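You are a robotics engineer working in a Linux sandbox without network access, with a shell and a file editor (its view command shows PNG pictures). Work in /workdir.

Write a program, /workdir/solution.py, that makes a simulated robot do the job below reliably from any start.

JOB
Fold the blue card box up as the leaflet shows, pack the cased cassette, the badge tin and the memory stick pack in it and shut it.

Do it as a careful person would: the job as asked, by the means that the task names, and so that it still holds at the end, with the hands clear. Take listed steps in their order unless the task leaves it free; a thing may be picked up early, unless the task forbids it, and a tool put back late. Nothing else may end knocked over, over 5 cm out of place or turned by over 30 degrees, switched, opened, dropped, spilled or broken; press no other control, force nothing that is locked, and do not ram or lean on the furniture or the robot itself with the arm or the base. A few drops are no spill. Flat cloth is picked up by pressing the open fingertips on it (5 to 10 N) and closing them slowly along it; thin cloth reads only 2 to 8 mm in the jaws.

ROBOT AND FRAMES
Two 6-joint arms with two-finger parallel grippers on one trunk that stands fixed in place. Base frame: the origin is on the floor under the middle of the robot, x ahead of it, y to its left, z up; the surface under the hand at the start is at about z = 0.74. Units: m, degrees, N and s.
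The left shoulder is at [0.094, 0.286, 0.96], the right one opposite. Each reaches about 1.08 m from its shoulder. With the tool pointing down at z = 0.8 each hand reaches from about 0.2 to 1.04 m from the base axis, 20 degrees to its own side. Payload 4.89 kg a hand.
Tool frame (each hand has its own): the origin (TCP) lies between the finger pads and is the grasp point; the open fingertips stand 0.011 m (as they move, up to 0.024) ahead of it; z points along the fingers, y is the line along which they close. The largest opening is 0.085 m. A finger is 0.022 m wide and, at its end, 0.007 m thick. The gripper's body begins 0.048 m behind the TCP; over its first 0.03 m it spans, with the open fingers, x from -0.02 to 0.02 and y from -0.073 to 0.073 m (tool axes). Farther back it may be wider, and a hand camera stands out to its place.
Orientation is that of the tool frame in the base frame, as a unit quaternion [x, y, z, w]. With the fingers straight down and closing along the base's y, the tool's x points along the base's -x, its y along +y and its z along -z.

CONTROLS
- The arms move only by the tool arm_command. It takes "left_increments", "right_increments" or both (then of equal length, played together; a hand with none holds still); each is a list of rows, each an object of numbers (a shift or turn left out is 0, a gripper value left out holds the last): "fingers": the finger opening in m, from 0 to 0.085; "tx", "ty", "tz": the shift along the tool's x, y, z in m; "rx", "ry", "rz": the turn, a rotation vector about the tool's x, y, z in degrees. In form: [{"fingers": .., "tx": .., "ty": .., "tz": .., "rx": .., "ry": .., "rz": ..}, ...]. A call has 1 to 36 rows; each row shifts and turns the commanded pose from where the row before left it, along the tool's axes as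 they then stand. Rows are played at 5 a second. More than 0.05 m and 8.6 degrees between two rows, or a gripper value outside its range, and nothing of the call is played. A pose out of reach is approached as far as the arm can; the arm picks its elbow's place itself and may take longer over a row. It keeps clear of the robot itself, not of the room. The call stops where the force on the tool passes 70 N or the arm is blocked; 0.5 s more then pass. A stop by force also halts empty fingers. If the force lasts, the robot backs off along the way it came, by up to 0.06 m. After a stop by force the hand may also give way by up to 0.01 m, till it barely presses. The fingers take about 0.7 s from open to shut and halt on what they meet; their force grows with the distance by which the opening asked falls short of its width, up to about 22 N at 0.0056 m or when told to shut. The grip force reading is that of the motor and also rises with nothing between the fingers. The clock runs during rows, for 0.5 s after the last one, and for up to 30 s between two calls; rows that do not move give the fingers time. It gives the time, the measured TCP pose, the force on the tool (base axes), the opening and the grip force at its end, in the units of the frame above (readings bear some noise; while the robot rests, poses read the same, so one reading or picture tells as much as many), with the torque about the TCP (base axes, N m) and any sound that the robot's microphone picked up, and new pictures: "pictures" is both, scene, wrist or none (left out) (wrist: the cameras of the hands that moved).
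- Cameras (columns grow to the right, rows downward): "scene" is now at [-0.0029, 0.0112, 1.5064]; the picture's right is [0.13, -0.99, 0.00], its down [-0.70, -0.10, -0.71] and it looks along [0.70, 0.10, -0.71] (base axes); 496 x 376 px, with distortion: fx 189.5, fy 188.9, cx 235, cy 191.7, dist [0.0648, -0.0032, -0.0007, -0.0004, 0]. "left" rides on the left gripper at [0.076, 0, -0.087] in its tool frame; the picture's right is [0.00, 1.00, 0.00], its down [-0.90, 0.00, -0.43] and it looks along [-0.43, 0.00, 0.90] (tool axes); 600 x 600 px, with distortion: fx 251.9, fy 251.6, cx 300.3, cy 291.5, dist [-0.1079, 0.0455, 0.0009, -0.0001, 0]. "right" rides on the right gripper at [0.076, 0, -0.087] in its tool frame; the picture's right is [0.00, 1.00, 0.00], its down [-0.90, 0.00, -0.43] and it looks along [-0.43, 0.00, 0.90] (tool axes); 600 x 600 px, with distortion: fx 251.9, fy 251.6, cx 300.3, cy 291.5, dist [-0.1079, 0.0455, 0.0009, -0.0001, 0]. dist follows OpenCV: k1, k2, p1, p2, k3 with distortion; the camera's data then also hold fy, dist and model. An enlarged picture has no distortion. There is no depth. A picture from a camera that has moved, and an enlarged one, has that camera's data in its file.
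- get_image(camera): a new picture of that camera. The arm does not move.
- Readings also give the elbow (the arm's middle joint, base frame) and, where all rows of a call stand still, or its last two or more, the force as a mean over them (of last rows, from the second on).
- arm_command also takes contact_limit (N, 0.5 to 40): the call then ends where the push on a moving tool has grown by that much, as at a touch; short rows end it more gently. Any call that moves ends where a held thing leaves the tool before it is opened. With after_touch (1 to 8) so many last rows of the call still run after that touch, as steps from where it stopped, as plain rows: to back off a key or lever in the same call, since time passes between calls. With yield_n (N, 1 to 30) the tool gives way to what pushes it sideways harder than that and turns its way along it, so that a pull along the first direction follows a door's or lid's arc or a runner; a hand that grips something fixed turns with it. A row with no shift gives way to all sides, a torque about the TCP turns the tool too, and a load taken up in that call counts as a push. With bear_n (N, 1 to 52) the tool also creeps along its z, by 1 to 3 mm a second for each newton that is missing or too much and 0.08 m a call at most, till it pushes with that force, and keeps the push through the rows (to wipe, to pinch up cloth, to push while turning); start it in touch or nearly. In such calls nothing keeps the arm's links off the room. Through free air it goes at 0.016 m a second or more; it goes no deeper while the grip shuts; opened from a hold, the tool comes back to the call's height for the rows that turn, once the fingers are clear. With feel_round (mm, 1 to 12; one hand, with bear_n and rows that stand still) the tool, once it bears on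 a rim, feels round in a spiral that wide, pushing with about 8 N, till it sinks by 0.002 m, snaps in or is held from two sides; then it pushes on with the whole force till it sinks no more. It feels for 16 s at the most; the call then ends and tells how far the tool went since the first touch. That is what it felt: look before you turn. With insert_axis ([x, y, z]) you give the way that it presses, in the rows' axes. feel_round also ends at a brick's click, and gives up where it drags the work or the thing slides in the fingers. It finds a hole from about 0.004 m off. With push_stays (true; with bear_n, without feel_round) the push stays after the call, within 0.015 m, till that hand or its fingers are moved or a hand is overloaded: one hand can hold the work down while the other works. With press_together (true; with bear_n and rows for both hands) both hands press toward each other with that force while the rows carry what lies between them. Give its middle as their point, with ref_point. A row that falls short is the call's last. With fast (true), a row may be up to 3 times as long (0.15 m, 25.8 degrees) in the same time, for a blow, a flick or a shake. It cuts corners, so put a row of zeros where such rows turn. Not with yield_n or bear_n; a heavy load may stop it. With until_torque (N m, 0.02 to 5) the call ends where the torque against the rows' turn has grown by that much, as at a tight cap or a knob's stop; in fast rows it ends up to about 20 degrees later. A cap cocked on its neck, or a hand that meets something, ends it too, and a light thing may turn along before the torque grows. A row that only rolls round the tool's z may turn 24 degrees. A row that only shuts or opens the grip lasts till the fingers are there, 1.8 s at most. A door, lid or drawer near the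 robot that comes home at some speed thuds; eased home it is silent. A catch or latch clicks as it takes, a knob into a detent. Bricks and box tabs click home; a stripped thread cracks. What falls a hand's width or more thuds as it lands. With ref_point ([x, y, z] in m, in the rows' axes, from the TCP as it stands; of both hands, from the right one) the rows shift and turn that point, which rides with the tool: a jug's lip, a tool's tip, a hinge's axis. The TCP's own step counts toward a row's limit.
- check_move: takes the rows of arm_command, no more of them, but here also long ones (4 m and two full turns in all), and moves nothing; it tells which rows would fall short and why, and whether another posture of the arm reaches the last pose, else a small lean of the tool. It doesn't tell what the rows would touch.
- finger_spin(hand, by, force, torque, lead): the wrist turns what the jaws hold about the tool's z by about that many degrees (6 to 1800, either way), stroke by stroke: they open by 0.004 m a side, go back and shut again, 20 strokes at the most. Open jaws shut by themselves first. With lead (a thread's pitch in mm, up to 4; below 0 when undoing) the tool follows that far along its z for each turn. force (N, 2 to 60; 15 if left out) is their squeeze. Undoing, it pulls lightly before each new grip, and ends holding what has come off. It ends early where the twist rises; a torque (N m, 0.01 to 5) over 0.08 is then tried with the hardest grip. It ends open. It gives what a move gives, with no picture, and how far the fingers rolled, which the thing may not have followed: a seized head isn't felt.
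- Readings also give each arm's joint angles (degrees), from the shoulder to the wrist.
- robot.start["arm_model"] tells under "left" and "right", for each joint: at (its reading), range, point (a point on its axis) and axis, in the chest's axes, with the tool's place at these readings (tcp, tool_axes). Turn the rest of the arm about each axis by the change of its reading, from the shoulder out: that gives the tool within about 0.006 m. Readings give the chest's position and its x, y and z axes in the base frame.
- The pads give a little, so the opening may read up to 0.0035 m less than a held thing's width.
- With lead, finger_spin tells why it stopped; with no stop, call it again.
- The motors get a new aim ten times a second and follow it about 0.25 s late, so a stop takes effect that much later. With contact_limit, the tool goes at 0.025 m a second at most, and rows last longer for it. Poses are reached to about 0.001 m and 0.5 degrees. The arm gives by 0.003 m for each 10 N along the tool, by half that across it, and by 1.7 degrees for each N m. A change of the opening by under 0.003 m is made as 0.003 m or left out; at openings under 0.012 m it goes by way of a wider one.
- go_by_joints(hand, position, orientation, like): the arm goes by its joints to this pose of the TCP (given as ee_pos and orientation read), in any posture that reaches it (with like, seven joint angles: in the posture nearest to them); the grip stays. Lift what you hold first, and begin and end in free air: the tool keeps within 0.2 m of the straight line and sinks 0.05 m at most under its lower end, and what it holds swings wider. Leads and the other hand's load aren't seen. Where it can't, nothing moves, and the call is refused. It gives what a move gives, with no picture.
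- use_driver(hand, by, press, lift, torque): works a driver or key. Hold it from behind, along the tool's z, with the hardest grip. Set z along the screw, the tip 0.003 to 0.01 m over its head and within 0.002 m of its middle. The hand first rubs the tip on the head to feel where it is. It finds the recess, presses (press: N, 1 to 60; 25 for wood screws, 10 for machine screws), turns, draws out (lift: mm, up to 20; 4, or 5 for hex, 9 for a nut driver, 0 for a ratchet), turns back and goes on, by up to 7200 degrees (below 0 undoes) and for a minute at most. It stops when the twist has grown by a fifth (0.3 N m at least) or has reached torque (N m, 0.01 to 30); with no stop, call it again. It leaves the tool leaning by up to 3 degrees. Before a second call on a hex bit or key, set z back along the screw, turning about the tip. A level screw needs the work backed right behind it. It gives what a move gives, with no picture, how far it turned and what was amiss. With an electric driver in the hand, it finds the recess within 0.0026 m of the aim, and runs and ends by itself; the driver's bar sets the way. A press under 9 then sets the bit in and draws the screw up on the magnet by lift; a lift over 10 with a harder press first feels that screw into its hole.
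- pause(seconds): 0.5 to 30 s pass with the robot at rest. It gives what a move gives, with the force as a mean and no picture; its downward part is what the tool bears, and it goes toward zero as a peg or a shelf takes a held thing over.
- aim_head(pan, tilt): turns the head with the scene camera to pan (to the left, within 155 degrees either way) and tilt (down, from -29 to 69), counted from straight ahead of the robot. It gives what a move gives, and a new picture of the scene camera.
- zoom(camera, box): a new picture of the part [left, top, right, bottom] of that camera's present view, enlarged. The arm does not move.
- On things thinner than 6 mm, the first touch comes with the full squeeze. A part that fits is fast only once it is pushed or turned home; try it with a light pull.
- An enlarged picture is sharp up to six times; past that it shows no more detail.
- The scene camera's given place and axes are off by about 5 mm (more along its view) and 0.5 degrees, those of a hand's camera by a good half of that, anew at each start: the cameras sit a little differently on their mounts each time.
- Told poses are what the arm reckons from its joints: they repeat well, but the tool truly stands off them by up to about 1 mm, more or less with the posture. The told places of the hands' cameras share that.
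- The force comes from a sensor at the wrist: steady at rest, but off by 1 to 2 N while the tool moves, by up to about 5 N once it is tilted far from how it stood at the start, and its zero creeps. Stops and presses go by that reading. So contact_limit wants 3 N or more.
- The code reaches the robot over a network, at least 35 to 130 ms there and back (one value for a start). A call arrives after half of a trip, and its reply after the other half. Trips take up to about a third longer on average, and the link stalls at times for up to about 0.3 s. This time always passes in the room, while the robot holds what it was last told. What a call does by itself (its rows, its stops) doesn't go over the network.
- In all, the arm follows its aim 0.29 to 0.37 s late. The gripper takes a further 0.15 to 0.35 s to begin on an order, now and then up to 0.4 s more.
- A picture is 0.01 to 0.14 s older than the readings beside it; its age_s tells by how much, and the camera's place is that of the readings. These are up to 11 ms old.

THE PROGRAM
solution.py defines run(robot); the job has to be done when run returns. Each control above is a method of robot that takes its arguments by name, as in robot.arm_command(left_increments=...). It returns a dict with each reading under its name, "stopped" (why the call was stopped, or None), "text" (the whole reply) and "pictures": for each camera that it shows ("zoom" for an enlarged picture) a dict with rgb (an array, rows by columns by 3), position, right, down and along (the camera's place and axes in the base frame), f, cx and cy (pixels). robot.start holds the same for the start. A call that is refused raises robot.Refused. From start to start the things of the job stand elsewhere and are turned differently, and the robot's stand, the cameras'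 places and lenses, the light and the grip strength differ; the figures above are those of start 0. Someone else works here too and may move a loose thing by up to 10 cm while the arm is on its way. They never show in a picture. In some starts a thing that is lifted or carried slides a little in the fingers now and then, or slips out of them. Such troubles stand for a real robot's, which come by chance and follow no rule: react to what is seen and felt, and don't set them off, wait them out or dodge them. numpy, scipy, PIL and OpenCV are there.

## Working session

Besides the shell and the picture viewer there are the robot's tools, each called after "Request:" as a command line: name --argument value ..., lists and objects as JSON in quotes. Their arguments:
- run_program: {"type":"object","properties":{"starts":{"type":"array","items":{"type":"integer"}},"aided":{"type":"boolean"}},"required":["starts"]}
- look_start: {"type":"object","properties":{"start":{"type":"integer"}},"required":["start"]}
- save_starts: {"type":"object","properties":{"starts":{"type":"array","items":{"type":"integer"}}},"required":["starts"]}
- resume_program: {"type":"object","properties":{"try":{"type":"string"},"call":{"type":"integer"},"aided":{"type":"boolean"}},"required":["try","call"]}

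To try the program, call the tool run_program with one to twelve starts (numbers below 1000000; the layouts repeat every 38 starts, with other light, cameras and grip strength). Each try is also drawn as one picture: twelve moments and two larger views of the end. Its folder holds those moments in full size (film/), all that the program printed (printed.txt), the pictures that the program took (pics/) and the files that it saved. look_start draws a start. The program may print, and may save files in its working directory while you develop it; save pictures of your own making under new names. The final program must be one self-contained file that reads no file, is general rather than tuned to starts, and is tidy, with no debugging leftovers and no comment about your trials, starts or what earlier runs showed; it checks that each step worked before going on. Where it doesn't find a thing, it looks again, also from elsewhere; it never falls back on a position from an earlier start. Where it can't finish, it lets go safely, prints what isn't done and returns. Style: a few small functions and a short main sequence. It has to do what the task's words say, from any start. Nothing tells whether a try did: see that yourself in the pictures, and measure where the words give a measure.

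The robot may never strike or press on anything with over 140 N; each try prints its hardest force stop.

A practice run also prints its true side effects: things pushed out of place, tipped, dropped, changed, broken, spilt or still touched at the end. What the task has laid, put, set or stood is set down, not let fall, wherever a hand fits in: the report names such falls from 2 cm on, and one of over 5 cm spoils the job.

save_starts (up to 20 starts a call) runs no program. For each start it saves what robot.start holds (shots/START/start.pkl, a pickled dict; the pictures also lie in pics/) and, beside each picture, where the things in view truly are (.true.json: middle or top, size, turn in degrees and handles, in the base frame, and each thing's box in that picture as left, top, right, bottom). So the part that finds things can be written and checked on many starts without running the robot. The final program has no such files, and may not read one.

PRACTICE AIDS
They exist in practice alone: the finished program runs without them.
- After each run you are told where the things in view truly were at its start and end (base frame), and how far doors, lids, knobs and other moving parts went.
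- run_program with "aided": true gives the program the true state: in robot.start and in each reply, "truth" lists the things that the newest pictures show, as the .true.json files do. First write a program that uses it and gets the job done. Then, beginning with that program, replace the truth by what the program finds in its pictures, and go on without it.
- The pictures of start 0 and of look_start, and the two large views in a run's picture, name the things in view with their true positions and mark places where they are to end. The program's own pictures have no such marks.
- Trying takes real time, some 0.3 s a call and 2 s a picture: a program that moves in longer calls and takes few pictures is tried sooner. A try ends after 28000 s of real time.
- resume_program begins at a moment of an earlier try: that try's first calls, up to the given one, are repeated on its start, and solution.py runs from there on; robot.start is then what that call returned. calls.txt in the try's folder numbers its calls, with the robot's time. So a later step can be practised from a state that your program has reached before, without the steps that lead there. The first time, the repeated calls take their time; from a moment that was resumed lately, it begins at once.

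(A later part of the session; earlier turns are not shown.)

```bash
cd /workdir; cat src/c_vision.py src/d_bench.py
```

```text
# ------------------------------------------------------------------ pictures

class View:
    """A picture, its camera, and the correction for the way that camera sits on its mount."""

    def __init__(self, picture, camera, mounts):
        self.picture, self.camera, self.mounts = picture, camera, mounts
        self.rgb = cv2.GaussianBlur(picture['rgb'].astype(np.float32), (0, 0), 0.7)
        self.axes = np.array([picture['right'], picture['down'], picture['along']])
        self.eye = 1000 * np.array(picture['position']) + mounts[camera][:3] @ self.axes
        red, green, blue = np.moveaxis(self.rgb + 6, -1, 0)
        self.tint = np.dstack([np.log(red / green), np.log(blue / green)])

    def project(self, points, mount=None):
        mount = self.mounts[self.camera] if mount is None else mount
        picture = self.picture
        seen = ((points - 1000 * np.array(picture['position'])) @ self.axes.T - mount[:3]) @ turn(mount[3:], 0.1)
        x, y = np.moveaxis(seen[..., :2] / np.maximum(seen[..., 2:], 1), -1, 0)
        if picture.get('dist') is not None:
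            k1, k2, p1, p2, k3 = picture['dist']
            r = x * x + y * y
            gain = 1 + r * (k1 + r * (k2 + r * k3))
            x, y = (x * gain + 2 * p1 * x * y + p2 * (r + 2 * x * x),
                    y * gain + 2 * p2 * x * y + p1 * (r + 2 * y * y))
        return np.stack([picture['f'] * x + picture['cx'], picture.get('fy', picture['f']) * y + picture['cy']], -1)

    def top_view(self, image, xs, ys, z):
        """An image of this view, resampled on a level grid (rows: x, columns: y)."""
        return sample(image, self.project(np.stack(np.broadcast_arrays(xs[:, None], ys, z), -1)))

    def blue(self):
        red, blue = np.moveaxis(self.tint, -1, 0)
        return ramp(blue - red, 0.0, 0.2) * ramp(blue, -0.17, -0.07)

    def off_table(self, table_tint):
        """How much redder and how much bluer each pixel is than the table around it."""
        def blur(image):
            small = cv2.resize(image, None, fx=0.2, fy=0.2, interpolation=cv2.INTER_AREA)
            return cv2.resize(cv2.GaussianBlur(small, (0, 0), 5), image.shape[1::-1]).reshape(image.shape)

        for _ in range(2):
            table = np.float32(np.linalg.norm(self.tint - table_tint, axis=2) < 0.13)
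            table = cv2.erode(table, np.ones((3, 3)))[..., None]
            table_tint = (blur(self.tint * table) + 0.03 * table_tint) / (blur(table) + 0.03)
        return np.moveaxis(self.tint - table_tint, -1, 0)


def sample(image, pixels):
    pixels = np.clip(pixels, -10, 5000).astype(np.float32)
    return cv2.remap(image.astype(np.float32), pixels[..., 0], pixels[..., 1], cv2.INTER_LINEAR)


def ramp(value, low, high):
    return np.clip((value - low) / (high - low), 0, 1)


def match(view, evidence, solids, around, reach, yaws, cell):
    """Slide the silhouette of convex solids over the table; gives the best score, place and yaw.

    `evidence` has two layers: what should fill the silhouette, and what should not lie round it.
    """
    def shadow(solid):
        rays = around + solid - view.eye
        return ((view.eye + rays * ((around[2] - view.eye[2]) / rays[:, 2:]) - around) / cell)[:, 1::-1]

    shadows = {yaw: [shadow(solid @ turn(Z, yaw).T) for solid in solids] for yaw in yaws}
    border, span = int(np.ceil(8 / cell)), int(reach / cell)
    half = int(max(np.abs(points).max() for parts in shadows.values() for points in parts)) + border + 2
    steps = cell * np.arange(-half - span, half + span + 1)
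    top = view.top_view(evidence, around[0] + steps, around[1] + steps, around[2])
    best = -np.inf, around, 0
    for yaw, parts in shadows.items():
        stamp = np.zeros((2 * half + 1, 2 * half + 1), np.uint8)
        for points in parts:
            cv2.fillConvexPoly(stamp, cv2.convexHull(np.int32(16 * (points + half))), 1, shift=4)
        ring = cv2.dilate(stamp, cv2.getStructuringElement(cv2.MORPH_ELLIPSE, (2 * border + 1,) * 2)) - stamp
        kernel = np.dstack([stamp / stamp.sum(), -(ring / ring.sum())]).astype(np.float32)
        scores = cv2.matchTemplate(top, kernel, cv2.TM_CCORR)
        _, score, _, (column, row) = cv2.minMaxLoc(scores)
        if score > best[0]:
            best = score, around + cell * np.array([row - span, column - span, 0]), yaw
    return best


def border_points(placed, chosen, faces):
    """Where the chosen border samples lie, on the inner (+1) or the outer (-1) face of the card."""
    points = BORDER[chosen] + faces[:, None] * Z * CARD / 2
    for name, (rotation, shift) in placed.items():
        own = OWNER[chosen] == name
        points[own] = points[own] @ rotation.T + shift
    return points


def find_edges(view, box, reach):
    """Pair the model's visible blue borders with borders in the picture, up to `reach` pixels off.

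    Gives the samples' indices, their faces, their normals in the picture, the pixels found and
    how far off these are (inf: none found).
    """
    placed = placements(box)
    rotations = np.array([placed[name][0] for name in OWNER])
    out, up = np.einsum('nij,nj->ni', rotations, BORDER_NORMAL), rotations[:, :, 2]
    sight = unit(view.eye - border_points(placed, slice(None), np.zeros(len(OWNER))))
    facing = (sight * up).sum(1)
    points = border_points(placed, slice(None), np.sign(facing))
    pixels = view.project(points)
    along = unit(view.project(points + np.cross(out, up)) - pixels)
    normals = along[:, ::-1] * [1, -1]
    normals *= np.sign(((view.project(points + out) - pixels) * normals).sum(1))[:, None]
    shows_cut = IS_CUT & ((sight * out).sum(1) > 0.45)
    chosen = np.flatnonzero(
        (np.abs(facing) > 0.12) & (first_hit(placed, view.eye, points - out) < 2)
        & (shows_cut & (first_hit(placed, view.eye, points + 1.5 * out) < 1)
           | np.isinf(first_hit(placed, view.eye, points + 3.5 * out)))
        & (np.abs(pixels / view.rgb.shape[1::-1] - 0.5) < 0.49).all(1))
    if not len(chosen):
        return chosen, facing[chosen], normals[chosen], pixels[chosen], facing[chosen]
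    pixels, normals, along = pixels[chosen], normals[chosen], along[chosen]
    offsets = np.arange(-reach - 1.5, reach + 1.6, 0.25)
    line = pixels[:, None] + offsets[:, None] * normals[:, None]
    layers = np.dstack([view.rgb[..., 2] - view.rgb[..., 0], view.blue()])
    profile = np.mean([sample(layers, line + k * along[:, None]) for k in (-2, -1, 0, 1, 2)], 0)
    drop = (profile[:, 3:-9, 0] - profile[:, 9:-3, 0]) * (profile[:, :-12, 1] > 0.5) * (profile[:, 12:, 1] < 0.6)
    best = np.argmax(drop / (1 + (offsets[6:-6] / (2 * reach)) ** 2), 1)
    off = offsets[6:-6][best]
    found = (drop.max(1) > 6) & (np.abs(off) < reach)
    return chosen, np.sign(facing[chosen]), normals, pixels + off[:, None] * normals, np.where(found, off, np.inf)


def agreement(view, box, panels=PANELS):
    """Of these panels' borders that should show: how many do, and how many there are."""
    chosen, _, _, _, off = find_edges(view, box, 3)
    off = off[np.isin(OWNER[chosen], list(panels))]
    return np.exp(-(off / 1.5) ** 2).sum(), len(off)


def best_angle(view, box, name):
    """The angle of a crease at which the panels that it carries agree best with the picture."""
    def score(angle):
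        shown, due = agreement(view, {**box, name: angle}, carried_by(name))
        return shown - 0.4 * due - abs(angle - box[name]) / 20

    return max(np.arange(-15.0, 126, 1.5), key=score)


def fit(views, box, spread, reaches=(8, 4, 3, 3)):
    """Refine the box's values (and cameras' mounts) named in `spread`, which tells how far off each may be."""
    values = {**box, **views[0].mounts}
    prior = np.hstack([values[key] for key in spread])
    scale = np.hstack([np.broadcast_to(spread[key], np.shape(values[key])) for key in spread])
    ends = np.cumsum([np.size(values[key]) for key in spread])

    def unpack(vector):
        return {**values, **{key: part if len(part) > 1 else part[0]
                             for key, part in zip(spread, np.split(vector, ends))}}

    def misfit(vector):
        trial = unpack(vector)
        placed = placements(trial)
        return np.hstack([((view.project(border_points(placed, chosen, faces), trial[view.camera]) - pixels)
                           * normals).sum(1) for view, (chosen, faces, normals, pixels) in zip(views, pairs)]
                         + [(vector - prior) / scale])

    vector = prior
    for reach in reaches:
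        pairs = [[part[np.isfinite(edges[-1])] for part in edges[:-1]]
                 for edges in (find_edges(view, values, reach) for view in views)]
        vector = least_squares(misfit, vector, loss='cauchy', f_scale=reach / 4, x_scale=scale, max_nfev=8).x
        values = unpack(vector)
        views[0].mounts.update({camera: values[camera] for camera in views[0].mounts})
    return {key: values[key] for key in box}


# The things to pack, each with the ways it may lie: length, width (between the jaws) and height.
CASSETTE, TIN, PACK = 'cased cassette', 'badge tin', 'memory stick pack'
STANCES = {CASSETTE: [(109, 17, 70), (109, 70, 17)], TIN: [(51, 51, 18)], PACK: [(78, 34, 17), (78, 17, 34)]}
Thing = namedtuple('Thing', 'score name size place yaw')


def thing_evidence(view, name, table_tint):
    """Where a thing's colours show: the cassette red, or white in glare; the tin grey; the pack yellow."""
    redder, bluer = view.off_table(table_tint)
    other = 1 - np.maximum(view.blue(), ramp(-redder, 0.4, 0.5))
    foreign = ramp(np.hypot(redder, bluer), 0.08, 0.16) * other
    pale = ramp(bluer, 0.06, 0.14) * other
    if name == CASSETTE:
        own = np.maximum(ramp(redder, 0.1, 0.2), pale * ramp(view.rgb[..., 0], 130, 170))
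    elif name == TIN:
        own = pale * ramp(-redder, 0.04, 0.1)
    else:
        own = np.maximum(ramp(-redder, 0.04, 0.1) * ramp(-0.5 * redder - bluer, 0, 0.06),
                         ramp(-redder - bluer, 0.15, 0.3)) * other
    return np.dstack([own, np.maximum(1.2 * own, 0.6 * foreign)])


def thing_solid(name, size):
    """What shows in a thing's colours: only the top of the tin, whose side mirrors the table."""
    length, width, height = size
    if name == TIN:
        return np.array([(length / 2 * cos(a), width / 2 * sin(a), height) for a in range(0, 360, 15)])
    return np.array([(u * length / 2, v * width / 2, z) for u in (-1, 1) for v in (-1, 1)
                     for z in (0, height)])


def find_thing(view, name, table_tint, places, reach, fine):
    """The best match of a thing near each of these places, the best of them first."""
    evidence, found = thing_evidence(view, name, table_tint), []
    for size in STANCES[name]:
        solids = [thing_solid(name, size)]
        for place in places:
            score, place, yaw = match(view, evidence, solids, place, reach, [0] if name == TIN else range(0, 180, 10), 3)
            for span in (6, 2, 1) if fine else ():
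                yaws = [0] if name == TIN else yaw + np.arange(-span, span + 1)
                score, place, yaw = match(view, evidence, solids, place, 6 + span, yaws, 0.75)
            found.append(Thing(score, name, size, place, nearest(yaw, -10, 180)))
    return sorted(found, key=lambda thing: -thing.score)


# ------------------------------------------------------------------ what is known, and looking

PLACE = {'x': 10, 'y': 10, 'yaw': 5}
HOVER = 140                      # fingertips' height for moving about and looking down


class Bench:
    """The robot, and what it has found out about the table, the box and the things to pack."""

    def __init__(self, robot):
        self.robot, self.arms = robot, Arms(robot)
        self.mounts = {'scene': np.zeros(6), 'left': np.zeros(6)}
        self.box = {'x': 650.0, 'y': -50.0, 'z': 740.0, 'yaw': -90.0, **dict.fromkeys(PANELS, 0.0)}
        self.scene = self.table_tint = self.edge = self.right_limit = None
        self.last_seen = {}

    @property
    def frame(self):
        return Frame([self.box['x'], self.box['y'], self.box['z']], self.box['yaw'])

    def spot(self, x, y):
        return np.array([x, y, self.box['z']])

    def square(self, x, y):
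        """The frame of a box that stands at x, y, square to the table with its lid away from the robot."""
        return Frame(self.spot(x, y), -90)

    def aim_head(self, pan, tilt):
        self.scene = View(self.robot.aim_head(pan=pan, tilt=tilt)['pictures']['scene'], 'scene', self.mounts)

    def close_up(self, points, margin):
        """An enlarged picture of the scene camera that holds these points."""
        size = np.array(self.scene.rgb.shape[1::-1])
        pixels = self.scene.project(np.vstack([np.vstack(points) + margin * way for way in (X, -X, Y, -Y)]))
        span = size * np.clip((np.ptp(pixels, axis=0) / size).max(), 0.125, 1)
        corner = np.clip((pixels.min(0) + pixels.max(0) - span) / 2, 0, size - span)
        reply = self.robot.zoom(camera='scene', box=[int(round(c)) for c in (*corner, *(corner + span))])
        return View(reply['pictures']['zoom'], 'scene', self.mounts)

    def overview(self):
        return self.close_up([self.spot(self.edge or 450, -450), self.spot(self.edge or 450, 650),
                              self.spot(1000, 0)], 30)

    def hand_view(self):
        return View(self.robot.get_image(camera='left')['pictures']['left'], 'left', self.mounts)

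    def rise(self):
        for hand in NAME:
            self.arms.lift(hand, self.box['z'] + HOVER - 20, 25)

    def stand_off(self):
        """Both hands back and to the sides, so that the whole table shows."""
        self.rise()
        self.arms.move({hand: self.square(300, 0).tip(500 * hand, 0, 300, attitude(0), WIDE) for hand in NAME})
        self.arms.take_stock()

    def step_aside(self):
        """Both hands up and either side of the box."""
        self.rise()
        ys = np.vstack(panel_corners(self.box))[:, 1]
        self.arms.move({hand: self.square(max(self.box['x'], 520), y).tip(130 * hand, 0, 170, attitude(90 * hand))
                        for hand, y in ((LEFT, ys.max()), (RIGHT, ys.min()))})
        self.arms.take_stock()

    def search_box(self, reach, yaws):
        """Find the box anew by its blue silhouette."""
        view = self.overview()
        solids = panel_corners({**self.box, 'x': 0, 'y': 0, 'z': 0, 'yaw': 0})
        place = self.frame.origin
        for span in (reach, 30):
            _, place, yaw = match(view, np.dstack([view.blue()] * 2), solids, place, span, yaws, 4)
        self.box.update(x=place[0], y=place[1], yaw=nearest(float(yaw), -150))

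    def measure(self, creases, reaches):
        view = self.close_up(panel_corners(self.box), 25)
        box = fit([view], self.box, PLACE, reaches)
        for name in creases:
            box[name] = best_angle(view, box, name)
        box = fit([view], box, {**PLACE, **dict.fromkeys(creases, 5)}, (4, 3, 3))
        shown, due = agreement(view, box)
        if shown > 0.45 * due:
            self.box = box
        return shown > 0.45 * due

    def look(self, *creases):
        """Measure where the box is, and these creases. If it does not show there, look for it again."""
        self.step_aside()
        if self.measure(creases, (12, 6, 4)):
            return
        for pan, tilt in ((5, 50), (-8, 44), (5, 50)):
            self.stand_off()
            self.aim_head(pan, tilt)
            self.search_box(350, range(0, 360, 3))
            if self.measure(creases, (16, 10, 6, 4)):
                return
        raise Trouble('the box is not to be seen in the shape that it should have')

    def calibrate(self):
        """Tie the cameras to the arms: the hand looks at the flat blank from three sides."""
        for _ in range(3):
            self.look()
            self.arms.move({RIGHT: self.square(450, -550).tip(0, 0, 200, attitude(90))})
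            views, before = [self.close_up(panel_corners(self.box), 25)], dict(self.mounts)
            for spin in (-90, 0, 90):
                self.arms.move({LEFT: self.square(self.box['x'], self.box['y']).tip(0, 0, 130, attitude(spin), WIDE)})
                views.append(self.hand_view())
            self.arms.move({LEFT: self.square(self.box['x'], self.box['y']).tip(-150, 0, 150, attitude(0))})
            box = fit(views, self.box, {**PLACE, 'scene': 5, 'left': 3}, (16, 10, 6, 4, 3, 3))
            if all(shown > 0.45 * due for shown, due in (agreement(view, box) for view in views)):
                self.box = box
                return
            self.mounts.update(before)
        raise Trouble('the cameras do not agree on where the blank lies')

    def find_edge(self):
        """The table's front edge: the upper of the two steps in colour that its face makes."""
        view = self.close_up([self.spot(x, self.box['y'] + y) for x in (350, 620) for y in (-330, 330)], 0)
        xs, ys = np.arange(350.0, 620), self.box['y'] + np.arange(-330.0, 330, 3)
        top = np.log(view.top_view(view.rgb, xs, ys, self.box['z']) + 6)
        steps = np.linalg.norm(np.median(top[4:] - top[:-4], 1), axis=1)
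        peaks = [i for i in range(3, len(steps) - 3) if steps[i] == steps[i - 3:i + 4].max() > 0.4 * steps.max()]
        if steps.max() < 0.15 or not peaks:
            raise Trouble("the table's edge is not to be seen")
        self.edge = xs[max(i for i in peaks if i < steps.argmax() + 25) + 2]

    def clutter(self):
        """Points of the table, 5 mm apart, where something other than the blank shows."""
        view = self.overview()
        xs, ys = self.edge + np.arange(10.0, 440, 5), np.arange(-600.0, 750, 5)
        if self.table_tint is None:
            tints = view.top_view(view.tint, xs, ys[60:200], self.box['z']).reshape(-1, 2)
            self.table_tint = np.median(tints[tints[:, 0] > tints[:, 1] + 0.3], 0)
        foreign = (np.hypot(*view.off_table(self.table_tint)) > 0.14) & (cv2.dilate(view.blue(), np.ones((5, 5))) < 0.9)
        taken = cv2.morphologyEx(np.uint8(view.top_view(foreign, xs, ys, self.box['z']) > 0.5),
                                 cv2.MORPH_OPEN, np.ones((3, 3)))
        rows, columns = np.nonzero(taken)
        return np.column_stack([xs[rows], ys[columns]])

    def hover(self, place, height=HOVER):
        """The left hand over a place, or as near to that as it reaches, with its camera looking at it."""
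        place = place - unit(place - shoulder(place)) * max(0, np.linalg.norm(place - shoulder(place)) - 850)
        self.arms.lift(LEFT, self.box['z'] + height - 20, 25)
        self.arms.move({LEFT: Frame(place, -90).tip(0, 0, height, attitude(0), WIDE)})

    def seen_from_above(self, name, place, reach=30):
        self.hover(place)
        thing = find_thing(self.hand_view(), name, self.table_tint, [place], reach, True)[0]
        if thing.score < (0.72 if thing.size[1] > 60 else 0.55):     # any broad red thing half fits a flat cassette
            return None
        self.last_seen[name] = thing.place
        return thing

    def locate(self, name):
        """Find a thing with the scene camera and confirm it with the hand's; the hand stays above it."""
        expected = self.last_seen.get(name, self.frame.origin)
        tiles = [self.spot(self.edge + x, y) for x in (60, 210, 360) for y in range(-300, 700, 150)]
        for _ in range(2):
            self.stand_off()
            found = find_thing(self.overview(), name, self.table_tint, tiles, 85, False)
            found.sort(key=lambda thing: np.linalg.norm(thing.place - expected) / 2500 - thing.score)
            tried = []
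            for guess in found:
                if len(tried) < 3 and guess.score > 0.2 and all(np.linalg.norm(guess.place - p) > 40 for p in tried):
                    tried.append(guess.place)
                    thing = self.seen_from_above(name, guess.place) or self.seen_from_above(name, guess.place, 110)
                    if thing:
                        return thing
        for place in sorted(tiles, key=lambda place: np.linalg.norm(place - expected))[:12]:
            thing = self.seen_from_above(name, place, 85)
            if thing:
                return thing
        raise Trouble('the %s is not to be seen' % name)


def shoulder(place):
    """Where the left arm's first axis passes the height of a place."""
    return np.array([60, 420, place[2]])
```

```bash
cd /workdir; cat src/e_things.py src/f_start.py
```

```text
# ------------------------------------------------------------------ carrying the loose things

LOW = 30                         # things are carried this high over the table


def holding(thing):
    """Gives the function that tells the hand's pose for the thing's underside at a place and yaw,
    rolled to its left."""
    away = thing.place - shoulder(thing.place)
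    lean = np.clip((np.linalg.norm(away) - 850) / 4, 0, 20) * (unit(away) @ turn(Z, thing.yaw) @ X)
    height = max(thing.size[2] - 16, 4) + FINGER * abs(sin(lean))

    def pose(place, yaw, lift=0, opening=None, roll=0):
        position, rotation, _ = Frame(0 * Z, yaw).tip(0, 0, height, attitude(-90, lean, 180), 0, thing.size[1])
        rolled = turn(turn(Z, yaw) @ X, -roll)
        return Pose(place + rolled @ position + Z * (lift + thing.size[1] / 2 * sin(roll)), rolled @ rotation, opening)
    return pose


def is_held(arms, thing):
    return abs(arms.opening(LEFT) - thing.size[1] + 1) < 4


def pick_up(bench, thing, gap=22):
    """Take a thing across its width and lift it a little. Gives False, with an empty hand, if that fails."""
    arms, pose = bench.arms, holding(thing)
    opening = min(thing.size[1] + gap, WIDE)
    arms.move({LEFT: pose(thing.place, thing.yaw, 90 - thing.size[2] / 2, opening)})
    if not arms.move({LEFT: pose(thing.place, thing.yaw)}, step=5, limit=7):
        arms.grip(LEFT, 0)
        if is_held(arms, thing):
            lost = arms.move({LEFT: pose(thing.place, thing.yaw, LOW)}, step=10, carrying=True)
            if not lost and is_held(arms, thing):
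                return True
            arms.move({LEFT: pose(thing.place, thing.yaw)}, step=3, limit=5)
        arms.grip(LEFT, opening)
    return False


def carry(bench, name, path):
    """Move the held thing along a path; False if it leaves the fingers."""
    arms, width = bench.arms, bench.arms.opening(LEFT)
    if arms.move({LEFT: path}, step=25, twist=6, carrying=True) or arms.opening(LEFT) < width - 5:
        bench.last_seen[name] = bench.spot(*arms.fingertip(LEFT)[:2])
        return False
    return True


def set_down(bench, thing, pose):
    """Lower the held thing until it stands on something, and let go."""
    bench.arms.move({LEFT: raised(pose, 16)}, step=5, limit=5)
    bench.arms.move({LEFT: raised(pose, -4)}, step=1.5, limit=4)
    bench.arms.grip(LEFT, thing.size[1] + 10)
    bench.last_seen[thing.name] = bench.spot(*pose.position[:2])
    bench.rise()


def free_spot(bench, clutter, least_y, wanted_y):
    """A place along the table's front edge with room for a thing and the fingers."""
    spots = [np.array([bench.edge + x, y]) for x in (70, 80, 90) for y in np.arange(least_y, 700, 10)]
    spots = [spot for spot in spots if np.linalg.norm((clutter - spot) / [70, 60], axis=1).min(initial=9) > 1]
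    if not spots:
        raise Trouble('there is no room to put a thing aside')
    return bench.spot(*min(spots, key=lambda spot: abs(spot[1] - wanted_y) + spot[0] / 10))


def put_aside(bench, thing, spot):
    pose = holding(thing)
    if pick_up(bench, thing) and carry(bench, thing.name, [
            pose(bench.spot(spot[0], thing.place[1]), 0, LOW), pose(spot, 0, LOW)]):
        set_down(bench, thing, pose(spot, 0))


# ------------------------------------------------------------------ bringing the blank before the robot

SIDES_BACK = 135                 # the base's middle behind the table's edge while sides and ears are folded


def survey(bench):
    """find the blank and the table"""
    bench.stand_off()
    bench.aim_head(5, 50)
    bench.search_box(350, range(0, 360, 3))
    bench.look()
    over = bench.square(bench.box['x'], bench.box['y'])
    bench.arms.move({LEFT: over.tip(0, 0, HOVER, attitude(-90))})
    bench.arms.move({LEFT: over.tip(0, 0, 40, attitude(-90))})
    if not bench.arms.move({LEFT: over.tip(0, 0, -40, attitude(-90))}, step=2, limit=4):
        raise Trouble('the table was not felt')
    bench.box['z'] = bench.arms.fingertip(LEFT)[2] - CARD
    bench.calibrate()
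    bench.stand_off()
    bench.find_edge()
    ys = bench.clutter()[:, 1]
    bench.right_limit = ys[ys < bench.frame.point(0, MIDDLE)[1] - 100].max(initial=-600)


def working_y(bench):
    return max(-115, bench.right_limit + 190)


def turning_room(bench):
    """The y about which the blank's middle can turn to lie square, and how far left it then sweeps."""
    outline = np.vstack([outline for _, outline in PANELS.values()]) - MIDDLE * Y
    ys = np.array([outline @ turn(Z, yaw)[1] for yaw in np.linspace(bench.box['yaw'], -90, 20)])
    pivot = max(working_y(bench), bench.right_limit + 10 - ys.min())
    return pivot, pivot + ys.max()


def make_room(bench):
    """move the things to pack out of the way"""
    for _ in range(5):
        bench.look()
        swept = max(turning_room(bench)[1], np.vstack(panel_corners(bench.box))[:, 1].max()) + 15
        moved = False
        for later, name in zip((2, 1, 0), STANCES):
            thing = bench.locate(name)
            line = max(swept, working_y(bench) + (300 if thing.size[2] > 40 else 205))
            half = (thing.size[0] * abs(sin(thing.yaw)) + thing.size[1] * abs(cos(thing.yaw))) / 2
            if thing.place[1] - half < line:
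                bench.stand_off()
                least = max(swept, working_y(bench) + 205) + 45
                spot = free_spot(bench, bench.clutter(), max(least, line + 45), least + 90 * later)
                put_aside(bench, bench.seen_from_above(name, thing.place) or bench.locate(name), spot)
                moved = True
        if not moved:
            return
    raise Trouble('the things to pack could not be moved out of the way')


def drag(bench, shift, swing):
    """One stroke with fingertips pressed on the blank. They slip on it, so they go farther than it does."""
    frame, arms = bench.frame, bench.arms
    middle, left = frame.point(0, MIDDLE), np.sign(sin(frame.yaw + swing / 2))
    spots = {LEFT: frame.point(50 * left, -35), RIGHT: frame.point(-45 * left, 165)} if swing else {LEFT: frame.origin}

    def pose(hand, share, z):
        place = middle + share * shift / 0.85 + turn(Z, share * swing / 0.75) @ (spots[hand] - middle)
        return Frame(place, -90).tip(0, 0, z, attitude(90 * hand, 12, 90 - 90 * hand), 40)

    arms.move({hand: [pose(hand, 0, 120), pose(hand, 0, 14)] for hand in spots})
    arms.move({hand: pose(hand, 0, -1) for hand in spots}, step=4)
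    shares = np.linspace(0, 1, int(np.linalg.norm(shift) / 20 + abs(swing) / 7) + 2)[1:]
    arms.move({hand: [pose(hand, share, -1) for share in shares] for hand in spots})
    bench.box['yaw'] += swing
    bench.box['x'], bench.box['y'], _ = middle + shift - bench.frame.axes @ Y * MIDDLE


def find_dragged(bench):
    bench.step_aside()
    bench.search_box(60, bench.box['yaw'] + np.arange(-24, 25, 2))
    bench.look()


def free_blank(bench):
    """draw the blank out from under the cloth beside it"""
    arms = bench.arms
    for _ in range(3):
        bench.look()
        bench.stand_off()
        points = np.array([bench.spot(x, y) for x, y in bench.clutter()])
        covered = points[np.any([within(name, bench.frame.local(points)) for name in PANELS], 0)]
        if len(covered) < 12:
            return
        corner = Frame(covered.mean(0), -90)
        pinch = corner.tip(0, 0, CARD + 2, attitude(90, 10, 0), 70, 0)
        arms.move({RIGHT: [raised(pinch, 120), raised(pinch, 45)]})
        arms.move({RIGHT: pinch}, step=5, limit=12)
        arms.grip(RIGHT, 0)
        arms.move({RIGHT: corner.tip(25, 0, 45, attitude(90, 10, 0))}, step=5)
        drag(bench, Y * (covered[:, 1].max() + 20 - np.vstack(panel_corners(bench.box))[:, 1].min()), 0)
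        arms.move({RIGHT: pinch._replace(opening=None)}, step=5, limit=5)
        arms.grip(RIGHT, WIDE)
        find_dragged(bench)
    raise Trouble('the blank does not come out from under the cloth')


def bring_blank(bench):
    """lay the blank square before the robot"""
    bench.look()
    for _ in range(40):
        swing = -90 - bench.box['yaw']
        shift = (bench.spot(bench.edge + SIDES_BACK + MIDDLE, turning_room(bench)[0])
                 - bench.frame.point(0, MIDDLE))
        distance = np.linalg.norm(shift)
        if distance < 20 and abs(swing) < 8:
            return bench.calibrate()
        if distance > 45 or abs(swing) < 8:
            drag(bench, shift * min(1, 110 / distance), 0)
        else:
            drag(bench, shift, np.clip(swing, -30, 30))
        find_dragged(bench)
    raise Trouble('the blank does not follow the fingers')
```

```bash
cd /workdir; cat src/g_fold.py src/h_front.py
```

```text
# ------------------------------------------------------------------ folding the tray

def pinch_side(bench, z, lean):
    """Take the right side wall between the right hand's fingers; False if it is not there."""
    arms, tilt = bench.arms, bench.box['base']
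    arms.move({RIGHT: [wall_pose(bench.frame, tilt, 110, lean, 40), wall_pose(bench.frame, tilt, z, lean, 40)]})
    arms.grip(RIGHT, 0)
    if not 1 < arms.opening(RIGHT) < 8:
        arms.grip(RIGHT, 40)
        return False
    return True


def wall_pose(frame, tilt, z, lean, opening=None):
    """The right hand astride the right side wall, z above the tray's floor, with the tray tilted."""
    back, up = -10 - 76.5, z - CARD / 2
    return frame.tip(97, 76.5 + back * cos(tilt) + up * sin(tilt), CARD / 2 - back * sin(tilt) + up * cos(tilt),
                     attitude(0, lean - tilt, 270), opening, 0)


def slide(bench, x, y):
    """Bring the box to x, y, square to the table, by its right side wall."""
    goal = bench.square(x, y)
    for _ in range(4):
        if np.linalg.norm((bench.frame.origin - goal.origin) / [2, 6, 1]) < 1 and abs(bench.box['yaw'] + 90) < 1:
            return
        if pinch_side(bench, 14, 0):
            bench.arms.move({RIGHT: wall_pose(goal, 0, 14, 0)}, step=15, twist=5)
            bench.arms.grip(RIGHT, 40)
            bench.box.update(x=x, y=y, yaw=-90.0)
        bench.look()
    raise Trouble('the box could not be slid into place')


def bend(bench, name, goal, over, wait, stroke, also=()):
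    """Repeat a folding stroke, each time farther, until the crease rests at its goal."""
    for _ in range(4):
        stroke(over, wait)
        bench.box[name] = goal + 2.0
        bench.look(name, *also)
        if bench.box[name] >= goal:
            return
        if bench.box[name] > goal / 2:
            over, wait = min(over + (goal + 2 - bench.box[name]) / 0.6, max(over, 170)), wait + 3
    if bench.box[name] < goal - 10:
        raise Trouble('the %s springs back to %.0f degrees' % (name, bench.box[name]))


def raise_panel(bench, name, worker, length, radius, holder_lean=20, force=24):
    """The stroke for a panel that lies flat on the table: one hand holds the card down behind its crease,
    the other lifts the free edge by friction, gets under it and bends it over."""
    arms, holder = bench.arms, -worker
    outline, away = PANELS[name][1], -NORMALS[name][0]

    def stroke(over, wait):
        middle = outline[:2].mean(0) if 'wing' not in name else [outline[0, 0], 207, 0]
        crease = Frame(bench.frame.point(*middle[:2]), bench.box['yaw'] + np.degrees(np.arctan2(away[1], away[0])))
        hold = crease.tip(-128, 0, CARD + FINGER * sin(holder_lean), attitude(-90, holder_lean, 180), WIDE)

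        def upright(u, z):
            return crease.tip(u + FINGER, 0, z, attitude(90))

        def leaning(u, z):
            return crease.tip(u + 10.6, 0, z - 2.8, attitude(90, 15, 0))

        def on_face(angle, at, below=0):
            return leaning(at * cos(angle) + 1.5 * sin(angle) - below * sin(15),
                           1.5 + at * sin(angle) - 1.5 * cos(angle) - below * cos(15))

        arms.move({worker: upright(length + 11, 90), holder: raised(hold, 85)})
        arms.press(holder, hold, 38)
        if bench.box[name] < 15:
            arms.move({worker: upright(length + 11, 6)})
            arms.move({worker: upright(length + 11, -1.5)}, step=3)
            arms.push(worker, upright(length, -1.5), -crease.axes[:, 0], force)
            overdrive = (arms.pose(worker).position - arms.aim[worker].position) @ crease.axes[:, 0]
            arms.move({worker: [upright((length - overdrive) * cos(a), (length - overdrive) * sin(a))
                                for a in range(7, 58, 7)]})
            arms.move({worker: [upright((length + 3) * cos(50), length * sin(50)),
                                upright(length + 8, 0.73 * length)]}, step=5)
        arms.move({worker: leaning(length + 5, 7)}, step=10)
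        arms.move({worker: [on_face(a, length, length - radius) for a in range(22, 76, 6)]
                   + [on_face(a, radius) for a in np.linspace(78, over, 10)]})
        arms.wait(wait)
        arms.move({worker: [on_face(a, radius) for a in np.linspace(over, 70, 8)] + [leaning(30, 90)]})
        arms.move({holder: raised(hold, 6)}, step=5)
    return stroke


def fold_sides(bench):
    """fold the side walls up"""
    for hand in (RIGHT, LEFT):
        side = NAME[hand] + ' side'
        bend(bench, side, 83, 151, 12, raise_panel(bench, side, hand, 45.5, 35),
             (NAME[hand] + ' front ear', NAME[hand] + ' back ear'))
        slide(bench, bench.edge + SIDES_BACK, working_y(bench))


def turn_ear(bench, hand, end):
    """The stroke that turns an ear of a raised side inward; then it nudges the side upright again."""
    arms = bench.arms

    def stroke(over, wait):
        frame, outward_azimuth = bench.frame, 90 - 90 * hand
        held = attitude(90 * hand, 5, outward_azimuth)
        hold = frame.tip(-40 * hand, 0, CARD + FINGER * sin(20), attitude(-90 * hand, 20, outward_azimuth + 180), WIDE)

        def on_ear(angle, z=20):
            normal = np.array([cos(angle), sin(angle)])
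            u, v = ([99 - 34 * sin(angle), 73.5 + 34 * cos(angle)] + 1.5 * normal
                    + np.clip(3 * normal, -1, 1) * [10.5, 11])
            return frame.tip(hand * u, end * v, z, held)

        arms.move({hand: on_ear(-35, 90), -hand: raised(hold, 85)})
        arms.press(-hand, hold, 25)
        arms.move({hand: [on_ear(-35)] + [on_ear(a) for a in np.linspace(-35, over, 22)]})
        arms.wait(wait)
        arms.move({hand: [on_ear(a) for a in np.linspace(over, 65, 8)] + [on_ear(65, 70)]
                   + [frame.tip(122 * hand, 0, z, held) for z in (70, 30)]})
        arms.move({hand: [frame.tip(u * hand, 0, 30, held) for u in (106, 122)]}, step=4)
        arms.move({-hand: raised(hold, 6)}, step=5)
    return stroke


def fold_ears(bench):
    """turn the four ears in"""
    for hand in (RIGHT, LEFT):
        for end, ear in ((-1, ' front ear'), (1, ' back ear')):
            bend(bench, NAME[hand] + ear, 84, 160, 5, turn_ear(bench, hand, end), [NAME[hand] + ' side'])


FRONT_BACK = 105                 # the base's middle behind the table's edge while the front is folded
FRONT, INNER = -76.5, -128.3     # v of the front wall's crease, and of the inner wall's while that lies flat


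def poking(frame, u, v, z, lean):
    """The shut left fingers leaning toward the robot, with the far corner of their tip at u, v, z."""
    return frame.tip(u, v - 6.5 * cos(lean), z - 6.5 * sin(lean), attitude(-90, lean, 270))


def under_panel(frame, u, crease, radius, angle, lean, beyond=0):
    """The left fingers on the outside of a panel that juts over the table's edge, their tip `beyond` that point."""
    return poking(frame, u, crease - radius * cos(angle) - 1.5 * sin(angle) + beyond * sin(lean),
                  1.5 + radius * sin(angle) - 1.5 * cos(angle) - beyond * cos(lean), lean)


def holding_floor(frame, hand, v):
    """Shut fingers on the tray's floor, leaning out of the other hand's way."""
    return frame.tip(15 * hand, v, 7, attitude(90 * hand, 22, 90 - 30 * hand))


def crease_inner_wall(bench):
    """crease the inner wall so that it will roll in"""
    arms = bench.arms

    def stroke(over, wait):
        frame, early = bench.frame, bench.box['inner wall'] < 35
        over = min(over, 94 if early else 165)
        hold = frame.tip(40, -116, CARD, attitude(180)) if early else holding_floor(frame, RIGHT, -20)

        def on_face(angle):
            return under_panel(frame, -40, INNER, np.interp(angle, [80, 105, 150], [33, 27, 30]), angle,
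                               20 if early else 15)

        arms.move({LEFT: poking(frame, -40, -195, 110, 35), RIGHT: raised(hold, 90)})
        arms.move({LEFT: [poking(frame, -40, v, -35, 35) for v in (-195, -158)]})
        arms.press(RIGHT, hold, 35)
        arms.move({LEFT: [under_panel(frame, -40, INNER, 46, a, 35 - a / 4, 26 - a / 5) for a in range(0, 61, 10)]
                   + [on_face(a) for a in np.linspace(70, over, 10)]}, step=5)
        arms.wait(wait)
        arms.move({LEFT: [on_face(a) for a in np.linspace(over, 70, 6)] + [poking(frame, -40, -185, 30, 20)]})
        arms.move({RIGHT: raised(hold, 6)}, step=5)

    slide(bench, bench.edge + SIDES_BACK, working_y(bench))
    bend(bench, 'inner wall', 38, 94, 3, stroke)
    bend(bench, 'inner wall', 76, 160, 6, stroke)


def raise_front(bench):
    """The stroke that lifts the front wall from under its overhang."""
    arms = bench.arms

    def stroke(over, wait):
        frame, over = bench.frame, min(over, 95)
        hold = holding_floor(frame, RIGHT, 55)
        arms.move({LEFT: poking(frame, 0, -170, 110, 35), RIGHT: raised(hold, 85)})
        arms.move({LEFT: [poking(frame, 0, -170, 10, 35), poking(frame, 0, -140, -13, 35)]})
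        arms.press(RIGHT, hold, 35)
        arms.move({LEFT: [under_panel(frame, 0, FRONT, 52, a, 35 - a / 5, 18) for a in range(0, 61, 10)]
                   + [under_panel(frame, 0, FRONT, 35, a, 20) for a in np.linspace(70, over, 4)]}, step=5)
        arms.wait(wait)
        arms.move({LEFT: [under_panel(frame, 0, FRONT, 35, a, 20) for a in (80, 65, 50, 40)]
                   + [poking(frame, 0, -140, 30, 20)]})
        arms.move({RIGHT: raised(hold, 6)}, step=5)
    return stroke


def roll_in(bench, hand):
    """One hand stands the front wall up and pinches the inner wall down; the other presses the tabs home."""
    arms, frame = bench.arms, bench.frame

    def jaws(v, z, opening, lean):
        return frame.tip(15 * hand, v + opening / 2 * cos(lean), z + opening / 2 * sin(lean),
                         attitude(90 * hand, lean, 270), opening)

    def on_inner_wall(slope):
        lean = np.interp(slope, [20, 75], [25, 0])
        v = np.interp(slope, [50, 90], [-75, -70.5]) + 37 * cos(slope) + 1.5 * sin(slope)
        z = np.interp(slope, [50, 90], [52.5, 49]) - 37 * sin(slope) + 1.5 * cos(slope)
        opening = (v + 77.5) / cos(lean)
        return jaws(-77.5, z - opening * sin(lean), opening, lean)

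    hold = holding_floor(frame, -hand, 55)
    ridge = frame.tip(-65 * hand, -73, 55, attitude(-90 * hand, 30, 90 + 90 * hand))
    arms.move({hand: jaws(-125, 90, 80, 25), -hand: raised(hold, 85)})
    arms.press(-hand, hold, 35)
    arms.move({hand: jaws(-120, 25, 80, 25)}, step=20)
    arms.move({hand: [jaws(-100, 25, 80, 25), jaws(-77.5, 36, 70, 25)]}, step=5)
    arms.move({hand: [jaws(-77.5, 38, 55, 25), jaws(-77.5, 38, 44, 25)]
               + [on_inner_wall(slope) for slope in range(0, 81, 5) for _ in range(2)]
               + [on_inner_wall(90)._replace(opening=0)] * 4}, step=3, twist=3)
    arms.move({-hand: raised(hold, 25)}, step=10)
    arms.move({-hand: [frame.tip(-60 * hand, 40, 90, attitude(-90 * hand, 30, 90 + 90 * hand)), raised(ridge, 22)]})
    arms.press(-hand, ridge, 45)
    arms.wait(2)
    arms.grip(hand, 35)
    arms.lift(hand, frame.origin[2] + 110)
    arms.move({-hand: raised(ridge, 10)}, step=5)


def fold_front(bench):
    """fold the front wall up and roll it over until its tabs click home"""
    slide(bench, bench.edge + FRONT_BACK, working_y(bench))
    bend(bench, 'front wall', 42, 93, 5, raise_front(bench))
    bench.arms.heard = ''
    for hand in (LEFT, RIGHT, LEFT, RIGHT):
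        roll_in(bench, hand)
        bench.box.update(dict.fromkeys(carried_by('front wall') + carried_by('left side')
                                       + carried_by('right side'), 90.0))
        bench.look('front wall')
        if bench.box['front wall'] > 80 and bench.arms.heard.count('click') >= 2:
            return
    if bench.box['front wall'] < 80:
        raise Trouble("the inner wall's tabs do not hold")
```

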